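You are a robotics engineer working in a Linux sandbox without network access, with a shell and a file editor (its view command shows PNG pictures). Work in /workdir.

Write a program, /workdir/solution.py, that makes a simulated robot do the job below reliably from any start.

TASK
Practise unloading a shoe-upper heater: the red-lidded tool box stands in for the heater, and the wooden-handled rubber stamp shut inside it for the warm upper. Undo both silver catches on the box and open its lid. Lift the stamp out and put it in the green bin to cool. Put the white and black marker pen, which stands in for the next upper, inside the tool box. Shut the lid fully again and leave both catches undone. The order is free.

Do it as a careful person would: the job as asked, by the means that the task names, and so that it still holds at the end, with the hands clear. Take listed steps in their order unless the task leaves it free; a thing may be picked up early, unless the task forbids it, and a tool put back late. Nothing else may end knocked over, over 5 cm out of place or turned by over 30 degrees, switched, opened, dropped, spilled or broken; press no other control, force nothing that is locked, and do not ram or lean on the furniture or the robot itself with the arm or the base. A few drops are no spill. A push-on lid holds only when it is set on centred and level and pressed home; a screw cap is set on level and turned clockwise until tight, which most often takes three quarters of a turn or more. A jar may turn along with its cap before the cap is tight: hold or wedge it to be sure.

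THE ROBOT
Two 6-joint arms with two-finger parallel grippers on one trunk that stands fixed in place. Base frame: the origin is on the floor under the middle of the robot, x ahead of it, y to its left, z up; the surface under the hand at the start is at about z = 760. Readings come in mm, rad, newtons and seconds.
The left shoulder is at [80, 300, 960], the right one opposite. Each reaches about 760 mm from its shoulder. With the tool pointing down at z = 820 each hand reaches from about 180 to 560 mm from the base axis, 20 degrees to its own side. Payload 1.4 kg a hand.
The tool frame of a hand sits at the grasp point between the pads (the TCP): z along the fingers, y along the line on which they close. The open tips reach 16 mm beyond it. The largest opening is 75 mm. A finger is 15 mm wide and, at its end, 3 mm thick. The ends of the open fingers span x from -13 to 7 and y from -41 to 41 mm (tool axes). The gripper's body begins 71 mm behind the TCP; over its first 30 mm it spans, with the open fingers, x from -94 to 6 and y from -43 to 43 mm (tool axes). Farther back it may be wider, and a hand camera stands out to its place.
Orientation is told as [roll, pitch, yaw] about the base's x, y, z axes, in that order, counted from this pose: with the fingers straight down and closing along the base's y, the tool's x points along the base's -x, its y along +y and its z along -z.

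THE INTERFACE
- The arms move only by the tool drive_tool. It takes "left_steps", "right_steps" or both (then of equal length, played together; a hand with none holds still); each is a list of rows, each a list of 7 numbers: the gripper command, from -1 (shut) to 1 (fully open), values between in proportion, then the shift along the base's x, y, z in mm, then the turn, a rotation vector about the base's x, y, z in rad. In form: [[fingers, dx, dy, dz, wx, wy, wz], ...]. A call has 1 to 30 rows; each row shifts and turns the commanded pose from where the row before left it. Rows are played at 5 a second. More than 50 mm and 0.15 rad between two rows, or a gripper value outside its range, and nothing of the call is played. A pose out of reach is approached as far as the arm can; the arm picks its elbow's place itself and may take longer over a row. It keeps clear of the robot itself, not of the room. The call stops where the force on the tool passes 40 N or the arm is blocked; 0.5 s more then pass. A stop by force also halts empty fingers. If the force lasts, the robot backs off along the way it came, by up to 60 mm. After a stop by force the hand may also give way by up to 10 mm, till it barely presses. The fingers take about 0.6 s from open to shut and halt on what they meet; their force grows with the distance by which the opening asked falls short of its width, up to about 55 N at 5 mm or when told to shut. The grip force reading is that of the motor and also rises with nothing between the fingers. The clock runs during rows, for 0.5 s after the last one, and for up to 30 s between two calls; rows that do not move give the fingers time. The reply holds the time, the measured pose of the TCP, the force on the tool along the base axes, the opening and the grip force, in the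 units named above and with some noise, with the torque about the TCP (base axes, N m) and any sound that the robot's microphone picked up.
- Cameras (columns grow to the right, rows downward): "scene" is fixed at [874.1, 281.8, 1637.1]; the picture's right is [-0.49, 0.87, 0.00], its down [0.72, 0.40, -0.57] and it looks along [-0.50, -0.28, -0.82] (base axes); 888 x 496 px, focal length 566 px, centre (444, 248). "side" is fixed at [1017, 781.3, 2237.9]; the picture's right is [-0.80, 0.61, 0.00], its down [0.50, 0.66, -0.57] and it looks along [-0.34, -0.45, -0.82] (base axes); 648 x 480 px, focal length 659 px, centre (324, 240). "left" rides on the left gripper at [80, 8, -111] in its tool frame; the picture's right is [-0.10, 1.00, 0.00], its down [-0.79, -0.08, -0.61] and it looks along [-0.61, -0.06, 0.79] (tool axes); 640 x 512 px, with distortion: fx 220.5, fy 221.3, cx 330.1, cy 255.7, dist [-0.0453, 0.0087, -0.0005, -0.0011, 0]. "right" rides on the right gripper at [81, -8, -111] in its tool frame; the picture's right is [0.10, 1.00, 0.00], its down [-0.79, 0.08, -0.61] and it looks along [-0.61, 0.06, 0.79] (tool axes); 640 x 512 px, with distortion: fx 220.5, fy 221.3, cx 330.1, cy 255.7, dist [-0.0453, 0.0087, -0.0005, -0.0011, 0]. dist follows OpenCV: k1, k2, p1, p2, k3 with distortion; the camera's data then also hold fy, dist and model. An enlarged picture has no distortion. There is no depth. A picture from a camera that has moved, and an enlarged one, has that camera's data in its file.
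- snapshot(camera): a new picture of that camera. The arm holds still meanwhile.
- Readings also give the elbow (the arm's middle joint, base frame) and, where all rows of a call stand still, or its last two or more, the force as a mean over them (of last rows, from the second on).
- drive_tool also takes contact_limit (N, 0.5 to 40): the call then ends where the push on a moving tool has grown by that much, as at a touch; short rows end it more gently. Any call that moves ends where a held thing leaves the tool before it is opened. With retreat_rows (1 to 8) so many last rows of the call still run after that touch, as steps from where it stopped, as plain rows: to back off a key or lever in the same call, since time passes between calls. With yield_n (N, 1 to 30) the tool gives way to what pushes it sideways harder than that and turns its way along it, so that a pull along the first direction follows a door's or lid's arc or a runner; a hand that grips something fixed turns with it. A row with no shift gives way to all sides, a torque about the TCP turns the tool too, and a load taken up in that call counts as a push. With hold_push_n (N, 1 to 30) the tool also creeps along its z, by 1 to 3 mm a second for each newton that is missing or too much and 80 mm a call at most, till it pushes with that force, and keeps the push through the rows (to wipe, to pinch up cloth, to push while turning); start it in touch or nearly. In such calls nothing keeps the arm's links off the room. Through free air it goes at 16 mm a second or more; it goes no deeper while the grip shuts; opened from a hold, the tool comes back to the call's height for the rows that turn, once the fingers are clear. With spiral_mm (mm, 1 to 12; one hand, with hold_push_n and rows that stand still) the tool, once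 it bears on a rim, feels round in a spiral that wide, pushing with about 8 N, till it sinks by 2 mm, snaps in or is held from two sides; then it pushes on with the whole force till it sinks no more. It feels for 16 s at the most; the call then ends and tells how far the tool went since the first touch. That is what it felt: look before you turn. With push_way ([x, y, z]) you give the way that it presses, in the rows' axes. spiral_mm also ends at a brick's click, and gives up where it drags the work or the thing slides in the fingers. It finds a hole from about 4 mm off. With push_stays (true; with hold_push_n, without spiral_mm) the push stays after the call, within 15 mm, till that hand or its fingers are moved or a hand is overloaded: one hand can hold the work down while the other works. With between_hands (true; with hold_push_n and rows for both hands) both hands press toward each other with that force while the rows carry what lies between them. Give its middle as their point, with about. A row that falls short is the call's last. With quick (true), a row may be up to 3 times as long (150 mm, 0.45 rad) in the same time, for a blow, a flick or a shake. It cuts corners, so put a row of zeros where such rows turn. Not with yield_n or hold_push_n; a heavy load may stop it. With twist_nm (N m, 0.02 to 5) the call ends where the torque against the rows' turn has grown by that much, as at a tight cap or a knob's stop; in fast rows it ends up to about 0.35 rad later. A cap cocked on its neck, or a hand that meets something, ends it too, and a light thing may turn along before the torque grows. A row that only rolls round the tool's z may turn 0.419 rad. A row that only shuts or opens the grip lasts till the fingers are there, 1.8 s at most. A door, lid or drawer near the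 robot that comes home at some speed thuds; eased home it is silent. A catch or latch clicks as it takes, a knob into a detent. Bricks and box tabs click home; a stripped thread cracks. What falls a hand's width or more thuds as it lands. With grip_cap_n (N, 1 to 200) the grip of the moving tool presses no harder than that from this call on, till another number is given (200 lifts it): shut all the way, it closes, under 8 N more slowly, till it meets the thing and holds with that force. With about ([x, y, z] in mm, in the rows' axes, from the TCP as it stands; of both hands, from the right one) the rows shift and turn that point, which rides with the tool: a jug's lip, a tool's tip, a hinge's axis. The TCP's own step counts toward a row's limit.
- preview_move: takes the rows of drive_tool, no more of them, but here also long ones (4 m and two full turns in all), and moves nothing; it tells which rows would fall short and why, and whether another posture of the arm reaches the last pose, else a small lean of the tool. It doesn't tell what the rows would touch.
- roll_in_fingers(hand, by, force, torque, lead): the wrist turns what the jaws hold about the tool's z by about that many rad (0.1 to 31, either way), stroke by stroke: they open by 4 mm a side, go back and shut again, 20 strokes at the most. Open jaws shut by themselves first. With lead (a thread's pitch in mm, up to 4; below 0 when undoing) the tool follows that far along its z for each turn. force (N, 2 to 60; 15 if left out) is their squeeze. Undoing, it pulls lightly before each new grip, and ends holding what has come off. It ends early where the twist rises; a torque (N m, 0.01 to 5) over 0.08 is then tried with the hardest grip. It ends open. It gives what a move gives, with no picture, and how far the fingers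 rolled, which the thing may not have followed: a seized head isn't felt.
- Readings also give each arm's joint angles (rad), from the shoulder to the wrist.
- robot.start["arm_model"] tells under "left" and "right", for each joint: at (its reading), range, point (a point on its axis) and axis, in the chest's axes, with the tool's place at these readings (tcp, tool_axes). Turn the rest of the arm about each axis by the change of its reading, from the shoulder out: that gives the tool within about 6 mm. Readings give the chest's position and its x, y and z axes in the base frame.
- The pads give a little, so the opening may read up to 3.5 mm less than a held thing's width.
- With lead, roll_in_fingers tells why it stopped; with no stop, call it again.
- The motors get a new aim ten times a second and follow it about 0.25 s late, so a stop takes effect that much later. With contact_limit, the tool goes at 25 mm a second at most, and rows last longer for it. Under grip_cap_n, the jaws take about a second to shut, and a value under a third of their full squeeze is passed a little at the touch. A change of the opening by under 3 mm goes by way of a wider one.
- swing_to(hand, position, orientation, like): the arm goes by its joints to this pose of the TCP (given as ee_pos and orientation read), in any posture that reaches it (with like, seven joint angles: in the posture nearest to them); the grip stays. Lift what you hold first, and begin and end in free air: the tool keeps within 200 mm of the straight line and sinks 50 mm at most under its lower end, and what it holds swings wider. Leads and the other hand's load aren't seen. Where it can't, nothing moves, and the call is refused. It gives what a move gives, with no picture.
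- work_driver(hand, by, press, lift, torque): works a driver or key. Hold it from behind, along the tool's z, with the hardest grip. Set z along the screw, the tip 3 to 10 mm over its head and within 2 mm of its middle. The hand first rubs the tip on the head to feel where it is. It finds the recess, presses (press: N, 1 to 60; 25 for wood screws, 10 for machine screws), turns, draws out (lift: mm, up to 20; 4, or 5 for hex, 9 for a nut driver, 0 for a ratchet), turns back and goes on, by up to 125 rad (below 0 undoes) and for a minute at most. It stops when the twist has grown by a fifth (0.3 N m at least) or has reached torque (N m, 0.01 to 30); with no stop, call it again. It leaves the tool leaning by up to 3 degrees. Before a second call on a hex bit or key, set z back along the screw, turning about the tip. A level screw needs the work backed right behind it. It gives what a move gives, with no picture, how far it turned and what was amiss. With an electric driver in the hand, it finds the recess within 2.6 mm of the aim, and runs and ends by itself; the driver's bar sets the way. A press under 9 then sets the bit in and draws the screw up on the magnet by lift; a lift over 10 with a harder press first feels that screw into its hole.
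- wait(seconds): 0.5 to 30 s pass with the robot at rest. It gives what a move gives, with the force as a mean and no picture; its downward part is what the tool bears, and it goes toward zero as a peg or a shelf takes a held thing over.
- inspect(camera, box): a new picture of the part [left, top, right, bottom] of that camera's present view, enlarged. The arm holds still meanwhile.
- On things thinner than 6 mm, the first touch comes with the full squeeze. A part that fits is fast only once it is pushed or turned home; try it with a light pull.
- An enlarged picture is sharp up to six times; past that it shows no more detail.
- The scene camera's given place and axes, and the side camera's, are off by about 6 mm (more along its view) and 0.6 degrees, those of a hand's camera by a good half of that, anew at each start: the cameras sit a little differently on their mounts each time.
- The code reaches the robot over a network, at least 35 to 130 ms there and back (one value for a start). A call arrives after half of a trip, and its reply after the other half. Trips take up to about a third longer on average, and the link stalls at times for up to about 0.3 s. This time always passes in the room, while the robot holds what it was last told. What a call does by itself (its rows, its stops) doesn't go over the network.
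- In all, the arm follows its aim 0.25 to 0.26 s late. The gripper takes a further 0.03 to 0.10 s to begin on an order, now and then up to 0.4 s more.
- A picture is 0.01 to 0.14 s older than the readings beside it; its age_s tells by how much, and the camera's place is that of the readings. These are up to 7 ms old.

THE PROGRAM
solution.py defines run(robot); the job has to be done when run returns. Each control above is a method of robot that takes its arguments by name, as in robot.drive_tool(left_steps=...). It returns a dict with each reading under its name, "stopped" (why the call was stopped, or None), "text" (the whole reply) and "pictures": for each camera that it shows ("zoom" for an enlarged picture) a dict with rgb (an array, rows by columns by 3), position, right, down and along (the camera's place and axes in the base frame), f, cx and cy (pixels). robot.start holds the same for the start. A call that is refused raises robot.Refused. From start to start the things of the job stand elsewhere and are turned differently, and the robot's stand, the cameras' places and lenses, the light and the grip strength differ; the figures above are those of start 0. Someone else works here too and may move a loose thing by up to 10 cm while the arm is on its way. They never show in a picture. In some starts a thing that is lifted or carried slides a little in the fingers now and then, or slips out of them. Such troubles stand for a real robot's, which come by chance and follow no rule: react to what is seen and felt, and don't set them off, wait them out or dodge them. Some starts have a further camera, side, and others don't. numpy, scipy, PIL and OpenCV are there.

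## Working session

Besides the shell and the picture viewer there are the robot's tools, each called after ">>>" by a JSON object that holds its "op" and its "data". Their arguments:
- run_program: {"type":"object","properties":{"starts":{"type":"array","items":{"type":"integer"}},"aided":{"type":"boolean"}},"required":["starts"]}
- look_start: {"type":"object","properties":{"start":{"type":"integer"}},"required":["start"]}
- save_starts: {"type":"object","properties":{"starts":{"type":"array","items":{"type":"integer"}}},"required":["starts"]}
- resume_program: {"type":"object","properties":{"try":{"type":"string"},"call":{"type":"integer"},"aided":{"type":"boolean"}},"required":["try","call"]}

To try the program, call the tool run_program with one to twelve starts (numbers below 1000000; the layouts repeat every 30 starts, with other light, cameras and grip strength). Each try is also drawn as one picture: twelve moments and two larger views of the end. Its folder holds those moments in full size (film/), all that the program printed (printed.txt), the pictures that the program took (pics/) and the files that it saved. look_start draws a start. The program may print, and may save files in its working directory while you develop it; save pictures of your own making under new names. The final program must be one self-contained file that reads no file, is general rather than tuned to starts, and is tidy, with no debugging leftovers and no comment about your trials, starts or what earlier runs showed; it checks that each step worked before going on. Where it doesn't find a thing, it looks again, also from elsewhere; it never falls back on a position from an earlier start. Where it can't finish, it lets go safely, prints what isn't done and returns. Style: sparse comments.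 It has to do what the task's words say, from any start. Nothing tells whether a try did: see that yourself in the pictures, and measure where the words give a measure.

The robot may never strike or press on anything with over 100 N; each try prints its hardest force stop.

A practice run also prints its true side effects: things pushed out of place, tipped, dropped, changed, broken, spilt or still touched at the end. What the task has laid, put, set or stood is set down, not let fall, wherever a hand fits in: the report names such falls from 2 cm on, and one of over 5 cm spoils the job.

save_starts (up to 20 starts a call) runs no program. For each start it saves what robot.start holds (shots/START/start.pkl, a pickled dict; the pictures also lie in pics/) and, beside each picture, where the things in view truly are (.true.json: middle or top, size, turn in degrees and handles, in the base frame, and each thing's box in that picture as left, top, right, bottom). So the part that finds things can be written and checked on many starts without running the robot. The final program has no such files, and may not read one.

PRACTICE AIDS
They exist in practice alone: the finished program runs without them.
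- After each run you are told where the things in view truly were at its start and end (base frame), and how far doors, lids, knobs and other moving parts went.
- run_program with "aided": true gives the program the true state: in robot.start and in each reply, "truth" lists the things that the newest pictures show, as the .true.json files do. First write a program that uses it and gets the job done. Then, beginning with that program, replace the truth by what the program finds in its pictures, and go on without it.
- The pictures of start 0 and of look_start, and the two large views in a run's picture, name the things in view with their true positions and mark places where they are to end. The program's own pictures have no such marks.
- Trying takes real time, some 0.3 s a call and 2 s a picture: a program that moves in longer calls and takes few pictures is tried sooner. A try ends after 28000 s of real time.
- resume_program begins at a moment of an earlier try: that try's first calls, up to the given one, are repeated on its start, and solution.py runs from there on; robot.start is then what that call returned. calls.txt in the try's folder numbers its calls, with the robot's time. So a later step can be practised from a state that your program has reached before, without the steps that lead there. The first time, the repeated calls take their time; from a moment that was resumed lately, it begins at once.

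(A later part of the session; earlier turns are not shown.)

View /workdir/v/a.png

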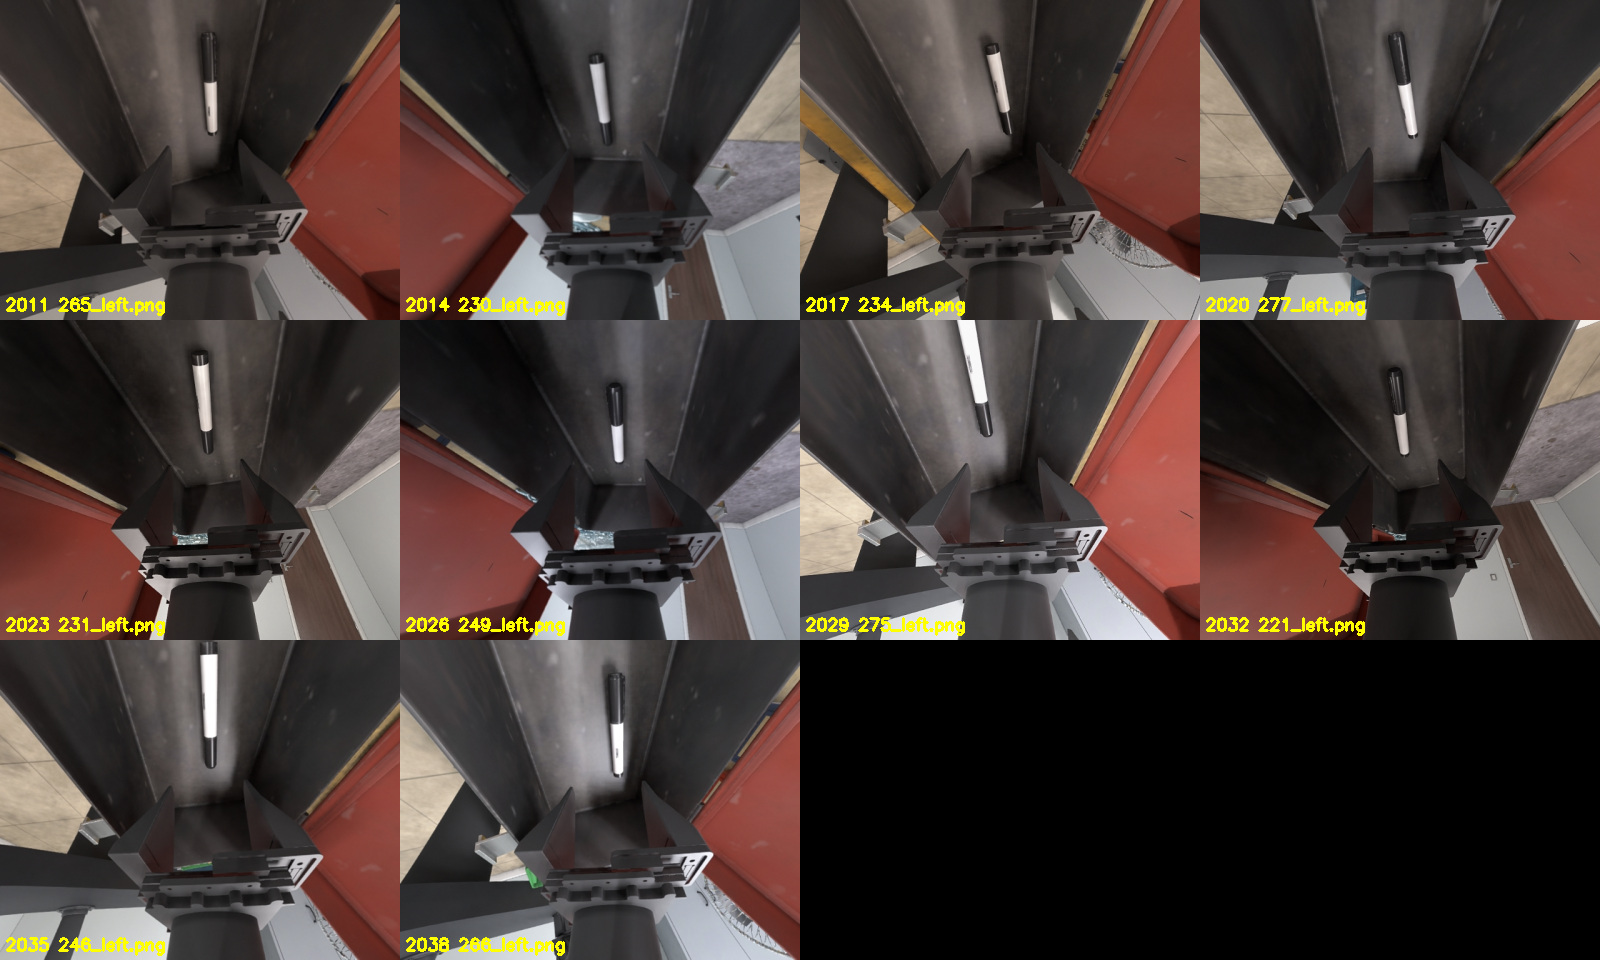

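```bash
cd /workdir && sed -n 1,480p solution.py
```

```text
"""Swaps the stamp in the tool box for the marker pen.

The box's edges, fitted in every picture, calibrate both arms and all cameras against one another.
The other things are found by colour and shape, and each step is checked before the next is chosen.
Lengths are in mm, forces in N, poses are 4 x 4 matrices.
"""
from collections import namedtuple
from contextlib import suppress
from itertools import islice, product

import cv2
import numpy as np
from scipy import ndimage
from scipy.sparse import csgraph
from scipy.spatial.transform import Rotation

SIDE = {"left": 1.0, "right": -1.0}
UPPER_ARM, FOREARM, FOREARM_BEND, WRIST_LINK = 264.0, 252.2, 0.2402, 74.0
WRIST_IN_TOOL = np.array([-44.0, 0.0, -166.3])
JOINT_LOW = np.array([-2.583, -1.536, 0.035, -1.536, 0.035, -2.059])
JOINT_HIGH = np.array([3.019, 2.059, 3.054, 1.536, 3.107, 2.059])
LEAST_BEND = 0.37
UP = np.array([0.0, 0.0, 1.0])


def unit(v):
    v = np.asarray(v, float)
    return v / np.maximum(np.linalg.norm(v, axis=-1, keepdims=True), 1e-9)


def turn(rotvec):
    return Rotation.from_rotvec(rotvec).as_matrix()


def turn_of(R):
    return Rotation.from_matrix(R).as_rotvec()


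def pose(R=np.eye(3), p=np.zeros(3)):
    R, p = np.asarray(R, float), np.asarray(p, float)
    T = np.zeros(np.broadcast_shapes(R.shape[:-2], p.shape[:-1]) + (4, 4))
    T[..., :3, :3], T[..., :3, 3], T[..., 3, 3] = R, p, 1
    return T


def inverse(T):
    R = np.swapaxes(T[..., :3, :3], -1, -2)
    return pose(R, -(R @ T[..., :3, 3:])[..., 0])


def apply(T, points):
    return np.asarray(points, float) @ T[:3, :3].T + T[:3, 3]


def shifted(T, by):
    return pose(T[..., :3, :3], T[..., :3, 3] + by)


def axes(z, y):
    """Tool axes with the fingers along z, closing as nearly as possible along y."""
    z = unit(z)
    x = unit(np.cross(y, z))
    return np.stack(np.broadcast_arrays(x, np.cross(z, x), z), -1)


def arm_root(hand):
    return np.array([60.0, 300.0 * SIDE[hand], 960.0])


def arm_frames(hand, q):
    """Poses of the upper arm, forearm, wrist link and tool, each with z along the link."""
    q = np.asarray(q, float)
    s = SIDE[hand]
    az = -s * q[..., 0]
    zero = np.zeros_like(az)
    out = np.stack([np.cos(az), np.sin(az), zero], -1)
    across = np.stack([-np.sin(az), np.cos(az), zero], -1)

    def link(angle):
        sin, cos = np.sin(angle)[..., None], np.cos(angle)[..., None]
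        return np.stack([cos * out - sin * UP, across, sin * out + cos * UP], -1)

    upper = link(q[..., 1])
    fore = link(q[..., 1] + q[..., 2] - FOREARM_BEND)
    wrist = link(q[..., 1] + q[..., 2] + q[..., 3])
    shoulder = arm_root(hand) + 20 * out
    elbow = shoulder + UPPER_ARM * upper[..., 2]
    centre = elbow + FOREARM * fore[..., 2] + WRIST_LINK * wrist[..., 2]
    yaw, roll = (s * (q[..., 4] - np.pi / 2))[..., None], (-s * q[..., 5])[..., None]
    z = np.cos(yaw) * wrist[..., 2] + np.sin(yaw) * across
    y0 = np.cos(yaw) * across - np.sin(yaw) * wrist[..., 2]
    x = np.cos(roll) * wrist[..., 0] + np.sin(roll) * y0
    tool = np.stack([x, np.cross(z, x), z], -1)
    return (pose(upper, shoulder), pose(fore, elbow), pose(wrist, centre),
            pose(tool, centre - tool @ WRIST_IN_TOOL))


def tool_pose(hand, q):
    return arm_frames(hand, q)[3]


def joints_for(hand, T):
    """Joint angles for tool poses, the elbow up and never straight, and how far (rad) they keep from any limit."""
    s = SIDE[hand]
    R = T[..., :3, :3]
    centre = T[..., :3, 3] + R @ WRIST_IN_TOOL - arm_root(hand)
    az = np.arctan2(centre[..., 1], centre[..., 0])
    zero = np.zeros_like(az)
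    out = np.stack([np.cos(az), np.sin(az), zero], -1)
    across = np.stack([-np.sin(az), np.cos(az), zero], -1)
    z = R[..., 2]
    pitch = np.arctan2((z * out).sum(-1), z[..., 2])
    pitch = np.where(pitch < -1.0, pitch + 2 * np.pi, pitch)
    yaw = np.arcsin(np.clip((z * across).sum(-1), -1, 1))
    x0 = np.cos(pitch)[..., None] * out - np.sin(pitch)[..., None] * UP
    roll = np.arctan2((R[..., 0] * np.cross(z, x0)).sum(-1), (R[..., 0] * x0).sum(-1))
    radius = np.hypot(centre[..., 0], centre[..., 1])
    r = radius - 20 - WRIST_LINK * np.sin(pitch)
    h = centre[..., 2] - WRIST_LINK * np.cos(pitch)
    cos = (r * r + h * h - UPPER_ARM ** 2 - FOREARM ** 2) / (2 * UPPER_ARM * FOREARM)
    exact = np.arccos(np.clip(cos, -1, 1))
    bend = np.maximum(exact, LEAST_BEND)
    lift = np.arctan2(r, h) - np.arctan2(FOREARM * np.sin(bend), UPPER_ARM + FOREARM * np.cos(bend))
    elbow = bend + FOREARM_BEND
    q = np.stack([-s * az, lift, elbow, pitch - lift - elbow, np.pi / 2 + s * yaw, -s * roll], -1)
    slack = np.minimum(q - JOINT_LOW, JOINT_HIGH - q).min(-1)
    slack = np.minimum(slack, np.where(cos > 1, 1 - cos, exact) - 0.32)
    return q, np.minimum(slack, (radius - 60) / 200)


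class View:
    """A picture with its lens and the camera's pose T."""

    def __init__(self, picture):
        self.rgb = np.ascontiguousarray(np.asarray(picture["rgb"])[..., :3])
        self.soft = cv2.GaussianBlur(np.float32(self.rgb), (0, 0), 0.8)
        self.hidden = np.zeros(self.rgb.shape[:2], np.float32)
        self.size = np.array(self.rgb.shape[1::-1])
        self.focal = np.array([picture["f"], picture.get("fy", picture["f"])], float)
        self.centre = np.array([picture["cx"], picture["cy"]], float) - 0.5
        self.dist = np.array(picture.get("dist", np.zeros(5)), float)
        R = np.stack([picture[k] for k in ("right", "down", "along")], 1)
        self.T = pose(turn(turn_of(R)), picture["position"])

    @property
    def eye(self):
        return self.T[:3, 3]

    def pixels_of(self, local):
        depth = np.maximum(local[..., 2], 1e-3)
        x, y = local[..., 0] / depth, local[..., 1] / depth
        shrink = np.minimum(1, 3.0 / np.maximum(np.hypot(x, y), 1e-9))
        x, y = x * shrink, y * shrink
        k1, k2, p1, p2 = self.dist[:4]
        rr = x * x + y * y
        gain = 1 + k1 * rr + k2 * rr * rr
        bent = np.stack([x * gain + 2 * p1 * x * y + p2 * (rr + 2 * x * x),
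                         y * gain + 2 * p2 * x * y + p1 * (rr + 2 * y * y)], -1)
        return bent * self.focal + self.centre

    def project(self, points):
        return self.pixels_of((np.asarray(points, float) - self.eye) @ self.T[:3, :3])

    def shows(self, pixels, border=0):
        inside = ((pixels >= border) & (pixels <= self.size - 1 - border)).all(-1)
        return inside & (self.sample(pixels, self.hidden) < 0.5)

    def take_out_cast(self):
        """Balances the colours by the robot's arms, which are grey."""
        arms = self.soft[self.hidden > 0] + 2
        if len(arms) > 2000:
            gain = np.clip([1.01, 1.0, 1.025] / np.median(arms / arms[:, 1:2], 0), 0.75, 1.33)
            self.soft = np.float32(np.minimum(self.soft * gain, 255 * gain.min()))

    def sample(self, pixels, image=None):
        image = self.soft if image is None else image
        where = [pixels[..., 1], pixels[..., 0]]
        if image.ndim == 2:
            return ndimage.map_coordinates(image, where, order=1, mode="nearest")
        return np.stack([self.sample(pixels, image[..., c]) for c in range(image.shape[2])], -1)


def ramp(x, low, high):
    return np.clip((x - low) / (high - low), 0, 1)


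def redness(rgb):
    r, g, b = np.moveaxis(rgb, -1, 0)
    return ramp((r - g - 0.7 * np.maximum(g - b, 0)) / (r + 12), 0.10, 0.22)


def woodness(rgb):
    r, g, b = np.moveaxis(rgb, -1, 0)
    return ramp((np.minimum(r, g) - b) / (r + 12), 0.06, 0.2) * (1 - redness(rgb)) * (1 - greenness(rgb))


def greenness(rgb):
    r, g, b = np.moveaxis(rgb, -1, 0)
    return ramp((g - np.maximum(r, b)) / (g + 12), 0.10, 0.2)


def darkness(rgb):
    top = rgb.max(-1)
    return ramp(top, 125, 85) * ramp((top - rgb.min(-1)) / (top + 12), 0.36, 0.22)


# The tool box's frame: on the bench under its middle, x to its right, y to its hinge.
TABLE_Z = 760.0
BOX_HALF = np.array([200.0, 104.0])
RIM_Z, LID_TOP = 123.3, 180.0
HINGE = np.array([0.0, 106.0, 124.0])
LID_OPEN = np.radians(105)
HANDLE = np.array([0.0, 0.0, 193.0])
CATCH_X = (-112.0, 112.0)
LID_EDGE, BODY_EDGE, PAD_EDGE, HAND_EDGE = range(4)
EDGE_WEIGHT = np.array([1.0, 0.4, 1.0, 1.0])


def lid_pose(angle):
    R = turn([-angle, 0, 0])
    return pose(R, HINGE - R @ HINGE)


def rounded_outline(half, radius, counts, z):
    arcs = []
    for k, corner in enumerate([(1, 1), (-1, 1), (-1, -1), (1, -1)]):
        a = (k + np.linspace(0, 1, 6)) * np.pi / 2
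        arcs.append(np.c_[np.cos(a), np.sin(a)] * radius + (np.asarray(half) - radius) * corner)
    ring = np.vstack([np.vstack([arcs[k], np.linspace(arcs[k][-1], arcs[(k + 1) % 4][0], counts[k % 2])[1:-1]])
                      for k in range(4)])
    return np.c_[ring, np.full(len(ring), z)]


def shell(profile):
    return np.array([rounded_outline(BOX_HALF - inset, max(15.4 - inset, 2), (40, 20), z) for inset, z in profile])


LID_SHELL = shell([(2.3 * t, RIM_Z + t * (LID_TOP - 14 - RIM_Z)) for t in np.arange(6) / 6]
                  + [(16.3 - 14 * np.cos(a), LID_TOP - 14 + 14 * np.sin(a)) for a in np.linspace(0, np.pi / 2, 6)])
BODY_SHELL = shell([(8.1 * (1 - t), RIM_Z * t - 1) for t in np.linspace(0, 1, 13)])
LID_PADS = [rounded_outline([41.1, 65.5], 8, (7, 11), 178.9) + [x, 0, 0] for x in (-139.8, 139.8)]


def outline_of(mesh, eye, underside):
    """Segments along which the visible side of a shell ends."""
    ahead = np.roll(mesh, -1, 1)
    normal = np.cross(ahead[:-1] - mesh[:-1], mesh[1:] - mesh[:-1])
    seen = (normal * (eye - mesh[:-1])).sum(-1) > 0
    n = mesh.shape[1]
    capped = np.vstack([np.full(n, underside and eye[2] < mesh[0, 0, 2]), seen, np.full(n, eye[2] > mesh[-1, 0, 2])])
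    i, j = np.nonzero(capped[1:] != capped[:-1])
    flip = capped[i + 1, j][:, None]
    a, b = np.where(flip, mesh[i, j], ahead[i, j]), np.where(flip, ahead[i, j], mesh[i, j])
    i, j = np.nonzero(seen != np.roll(seen, 1, 1))
    flip = seen[i, j][:, None]
    return (np.vstack([a, np.where(flip, mesh[i + 1, j], mesh[i, j])]),
            np.vstack([b, np.where(flip, mesh[i, j], mesh[i + 1, j])]))


def crosses(eye, points, low, high, beyond=1.0):
    """Whether the lines of sight to points pass through an upright block."""
    way = points - eye
    way = np.where(np.abs(way) < 1e-6, 1e-6, way)
    t0, t1 = (np.asarray(low) - eye) / way, (np.asarray(high) - eye) / way
    enter, leave = np.minimum(t0, t1).max(-1), np.maximum(t0, t1).min(-1)
    return (enter < leave) & (leave > 0) & (enter < beyond)


def box_edges(eye, angle):
    """The box's edges that show from eye, as segments with the inside on their left."""
    L = lid_pose(angle)
    lid_eye = apply(inverse(L), eye)
    handle = [-90, -15, 180], [90, 15, 215]
    a, b = outline_of(LID_SHELL, lid_eye, angle > 0.05)
    keep = ~crosses(lid_eye, a, *handle, 9) & ~crosses(lid_eye, a, [-45, -116, 121], [45, -104.5, 137], 9)
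    parts = [(apply(L, a[keep]), apply(L, b[keep]), LID_EDGE)]
    if lid_eye[2] > LID_TOP + 40:
        for pad in LID_PADS:
            keep = ~crosses(lid_eye, pad, *handle)
            parts.append((apply(L, pad[keep]), apply(L, np.roll(pad, -1, 0)[keep]), PAD_EDGE))
    a, b = outline_of(BODY_SHELL, eye, False)
    keep = ~crosses(lid_eye, apply(inverse(L), (a + b) / 2), [-203, -107, 121], [203, 107, 180])
    parts.append((a[keep], b[keep], BODY_EDGE))
    a, b = (np.vstack([part[k] for part in parts]) for k in (0, 1))
    kind = np.concatenate([np.full(len(part[0]), part[2]) for part in parts])
    middle = (a + b) / 2
    keep = (np.linalg.norm(b - a, axis=1) > 5) & ~crosses(eye, middle, [-186, -90, 3], [186, 90, 100])
    keep &= ~crosses(eye, middle, [-193, -101, 100], [193, 101, 121], 0.95)
    for x in CATCH_X:
        keep &= ~crosses(eye, middle, [x - 25, -132, 90], [x + 25, -104.5, 148], 9)
        for y in (-101, 101):
            keep &= ~crosses(eye, middle, [1.3 * x - 25, y - 7, -3], [1.3 * x + 25, y + 7, 110], 1.05)
    return a[keep], b[keep], kind[keep]


def match_edges(view, a, b, kind, reach):
    """Searches across segments, given in the camera's frame, for the edge that each should show."""
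    middle = view.pixels_of((a + b) / 2)
    along = unit(view.pixels_of(b) - view.pixels_of(a))
    outward = np.c_[-along[:, 1], along[:, 0]]
    steps = np.arange(-reach - 4, reach + 5)
    line = middle[:, None] + steps[:, None] * outward[:, None]
    rgb = sum(view.sample(line + k * along[:, None]) for k in (-1.5, 0, 1.5)) / 3
    inner, outer = (rgb[:, :-8] + rgb[:, 1:-7]) / 2, (rgb[:, 8:] + rgb[:, 7:-1]) / 2
    fits = np.choose(kind[:, None], [
        redness(inner) * (1 - redness(outer)),
        darkness(inner) * woodness(outer),
        redness(outer) * ramp(outer[..., 0] - inner[..., 0], 5, 15)
        * ramp(inner[..., 0] / (outer[..., 0] + 1), 0.55, 0.7),
        ramp(outer.max(-1) / (inner.max(-1) + 8), 1.0, 1.5) * ramp(np.ptp(inner, axis=-1), 45, 25)])
    slope = np.linalg.norm(rgb[:, 2:] - rgb[:, :-2], axis=-1)
    score = fits * slope[:, 3:-3] ** 0.5 * view.shows(line[:, 4:-4], 4) * np.exp(-(steps[4:-4] / reach) ** 2 / 2)
    score *= (slope[:, 3:-3] >= slope[:, 2:-4]) & (slope[:, 3:-3] >= slope[:, 4:-2])
    rows, best = np.arange(len(a)), score.argmax(1)
    left, peak, right = (slope[rows, best + k] for k in (2, 3, 4))
    offset = steps[best + 4] + np.clip((right - left) / np.maximum(4 * peak - 2 * left - 2 * right, 1e-3), -0.5, 0.5)
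    shown = view.shows(middle, 4) & (a[:, 2] > 20) & (b[:, 2] > 20)
    found = shown & (fits[rows, best] > 0.35) & (score[rows, best] > 0.6)
    return middle + offset[:, None] * outward, outward, found, shown


def nudge(x):
    return pose(turn(x[3:6]), x[:3])


def nudge_of(T):
    return np.r_[T[:3, 3], turn_of(T[:3, :3])]


def slopes(function, x, step=1e-4):
    value = function(x)
    return value, np.stack([(function(x + e) - value) / step for e in np.eye(len(x)) * step], 1)


Fit = namedtuple("Fit", "x information count share")


def fit_edges(view, edges, placed, prior, first_reach, guess=0.0):
    """Robust fit of parameters x, zero-mean with covariance prior, to the edges in a picture.

    edges(x) gives the model's segments, placed(x, points, kind) their place in the camera's frame.
    Returns x, its information matrix, the number of edges that fit and their share of those in view.
    """
    stiffness = np.linalg.inv(prior)
    x = np.zeros(len(prior)) + guess
    for reach in [r for r in (60, 45, 30, 20, 12, 8, 5, 4, 3) if r <= first_reach]:
        a, b, kind = edges(x)
        pixels, outward, found, shown = match_edges(view, placed(x, a, kind), placed(x, b, kind), kind, reach)
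        if found.sum() < 10:
            return Fit(x, 0 * prior, 0, 0.0)
        middle, kind, pixels, outward = (a + b)[found] / 2, kind[found], pixels[found], outward[found]
        for k in range(4):
            miss, J = slopes(lambda x: ((view.pixels_of(placed(x, middle, kind)) - pixels) * outward).sum(1), x)
            scale = max(reach / (2 + 1.5 * k), 0.7)
            weight = EDGE_WEIGHT[kind] / (1 + (miss / scale) ** 2) ** 2 / (4 * scale ** 2)
            information = J.T @ (J * weight[:, None])
            x = x - np.linalg.solve(information + stiffness, J.T @ (weight * miss) + stiffness @ x)
    good = int((np.abs(miss) < 1.5).sum())
    return Fit(x, information, good, good / shown.sum())


def best_fit(view, edges, placed, prior):
    """The best of several edge fits; more are tried while it is poor."""
    draws = np.random.default_rng(0).multivariate_normal(np.zeros(len(prior)), prior, 3)
    best = fit_edges(view, edges, placed, prior, 12)
    for reach, guess in [(45, 0.0), (30, None), *[(30, sign * draw) for draw in draws for sign in (1, -1)], (20, None)]:
        fit = fit_edges(view, edges, placed, prior, reach, best.x if guess is None else guess)
        best = max(best, fit, key=lambda fit: fit.count)
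        if best.share > 0.75:
            break
    return best


FINGER_BALLS = np.array([
    [3, 1.5, 12, 4], [2, 2, 2, 5], [-8, 2, 0, 5], [1, 3, -12, 6], [-11, 3, -12, 6], [-23, 3, -14, 6],
    [-2, 7, -28, 9], [-20, 7, -28, 9], [-38, 7, -30, 9], [-5, 12, -48, 12], [-30, 12, -50, 12],
    [-55, 12, -50, 12], [-80, 12, -61, 12], [-5, 14, -62, 12]], float)
HAND_BALLS = np.array(
    [[x, y, -76, 14] for x in (-82, -57, -32, -7) for y in (-32, 0, 32)]
    + [[-44, 0, z, 32] for z in (-105, -135, -166)] + [[-85, 0, -105, 17]]
    + [[x, 0, -119, 10] for x in (5, 25, 45, 65)] + [[88, 0, -120, 22]], float)
WRIST_BALLS = np.array([[-40, 0, 0, 35], [-62, 0, 0, 38], [-45, 0, -40, 34], [0, 0, -74, 44]], float)
FOREARM_BALLS = np.array([[0, 0, 0, 48], [-45, 0, 45, 42], [-38, 0, 90, 36], [-28, 0, 130, 34],
                          [-19, 0, 170, 34], [-9, 0, 210, 36]], float)
UPPER_BALLS = np.array([[0, 0, z, 38] for z in (110, 160, 210)], float)
FINGERS = 2 * len(FINGER_BALLS)


def tool_balls(opening, load=None):
    finger = FINGER_BALLS + [0, opening / 2, 0, 0]
    return np.vstack([finger, finger * [1, -1, 1, 1]] + ([] if load is None else [load]) + [HAND_BALLS])


def arm_balls(hand, q, opening, load=None):
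    """Centres and radii of balls that cover the arm: fingers first, then what they hold."""
    parts = list(zip(arm_frames(hand, q)[::-1], (tool_balls(opening, load), WRIST_BALLS, FOREARM_BALLS, UPPER_BALLS)))
    centres = [balls[:, :3] @ np.swapaxes(T[..., :3, :3], -1, -2) + T[..., None, :3, 3] for T, balls in parts]
    return np.concatenate(centres, -2), np.concatenate([balls[:, 3] for _, balls in parts])


def block(T, low, high):
    low, high = np.array(low, float), np.array(high, float)
    return inverse(T @ pose(p=(low + high) / 2)), (high - low) / 2


def distance_to(blocks, points):
    flat = points.reshape(-1, 3)
    nearest = np.full(len(flat), np.inf)
    for into, half in blocks:
        x, y, z = np.abs(into[:3, :3] @ flat.T + into[:3, 3:]) - half[:, None]
        outside = np.sqrt(np.maximum(x, 0) ** 2 + np.maximum(y, 0) ** 2 + np.maximum(z, 0) ** 2)
        nearest = np.minimum(nearest, outside + np.minimum(np.maximum(np.maximum(x, y), z), 0))
    return nearest.reshape(points.shape[:-1])


def hide_arm(view, centres, radii):
    """Marks in a view what an arm covers."""
    local = apply(inverse(view.T), centres)
    pixels = view.pixels_of(local)
    sizes = radii * view.focal[0] / np.maximum(local[:, 2], 1) + 4
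    ahead = local[:, 2] > radii + 35
    for (u, v), size in zip(pixels[ahead], sizes[ahead]):
        cv2.circle(view.hidden, (int(u), int(v)), int(size), 1.0, -1)
    for finger in np.split(np.arange(FINGERS), 2):
        if ahead[finger].all():
            cv2.fillConvexPoly(view.hidden, cv2.convexHull(np.int32(pixels[finger])), 1.0)


CAMERA_MOUNT = {"left": nudge([80.4, 7.7, -110.9, -0.4965, -0.5473, 1.602]),
                "right": nudge([80.7, -7.8, -110.4, -0.534, -0.4838, 1.4155])}
# The open left gripper's outline as its own camera sees it, in the tool frame; the right is its mirror image.
GRIPPER_OUTLINE = [
    [[6.6, -62.4, -60.6], [6.1, -62.9, -53.4], [7.4, -45.0, -15.4], [6.3, -43.6, -4.9], [6.8, -40.2, 12.5]],
    [[5.7, -40.9, 15.5], [5.8, -37.8, 15.8]],
    [[3.5, -37.6, 15.6], [-6.4, -37.3, 13.9], [-47.9, -37.4, -45.2]],
    [[-38.8, 37.4, -34.8], [-5.8, 36.9, 12.6], [4.6, 37.3, 14.5]],
    [[5.9, 37.9, 15.8], [5.3, 40.8, 15.6]],
    [[6.8, 40.1, 11.9], [6.4, 43.4, -5.3], [7.9, 44.4, -15.1], [6.8, 59.9, -49.4], [6.4, 60.6, -69.3]],
    [[-0.3, -19.0, -70.5], [0.0, 0.5, -70.7]],
    [[0.4, 5.4, -59.7], [0.3, 26.4, -59.7]],
    [[-36.7, -27.7, -101.9], [-36.7, -27.7, -92.2]],
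    [[-36.8, 27.4, -93.1], [-36.8, 27.4, -102.4]]]


def gripper_edges(hand):
    pieces = [np.linspace(p, q, int(np.clip(np.linalg.norm(np.subtract(q, p)) / 3, 2, 8)) + 1)
              for line in GRIPPER_OUTLINE for p, q in zip(line, line[1:])]
    a, b = np.vstack([p[1:] for p in pieces]), np.vstack([p[:-1] for p in pieces])
    if hand == "right":
        a, b = b * [1, -1, 1], a * [1, -1, 1]
    return a, b, np.full(len(a), HAND_EDGE)


class Belief:
    """Kalman filter over the box's place, its lid's angle and the errors of arms and cameras."""

    PLAY = np.array([1.8, 1.8, 1.8, 0.005, 0.005, 0.005])

    def __init__(self):
        spreads = {"box": [15, 15, 0.06], "lid": [0.002]}
        for camera in ("scene", "side"):
            spreads[camera] = [4, 4, 7, 0.007, 0.007, 0.007]
        for hand in SIDE:
            spreads[hand, "joints"] = np.radians([0.8, 0.9, 0.9, 2.2, 1.8, 3.5])
            spreads[hand, "root"] = [3, 3, 2]
            spreads[hand, "mount"] = [2.5, 2.5, 4.5, 0.004, 0.004, 0.004]
            spreads[hand, "play"] = self.PLAY
        ends = np.cumsum([len(s) for s in spreads.values()])
        self.part = {key: slice(end - len(s), end) for (key, s), end in zip(spreads.items(), ends)}
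        self.x = np.zeros(ends[-1])
        self.spreads = np.concatenate(list(spreads.values()))
        self.P = np.diag(self.spreads ** 2)
        self.seen_at = {hand: np.zeros(6) for hand in SIDE}

    def box_at(self, x):
        bx, by, yaw = x[self.part["box"]]
        return pose(turn([0, 0, yaw]), [bx, by, TABLE_Z])

    @property
    def box(self):
```

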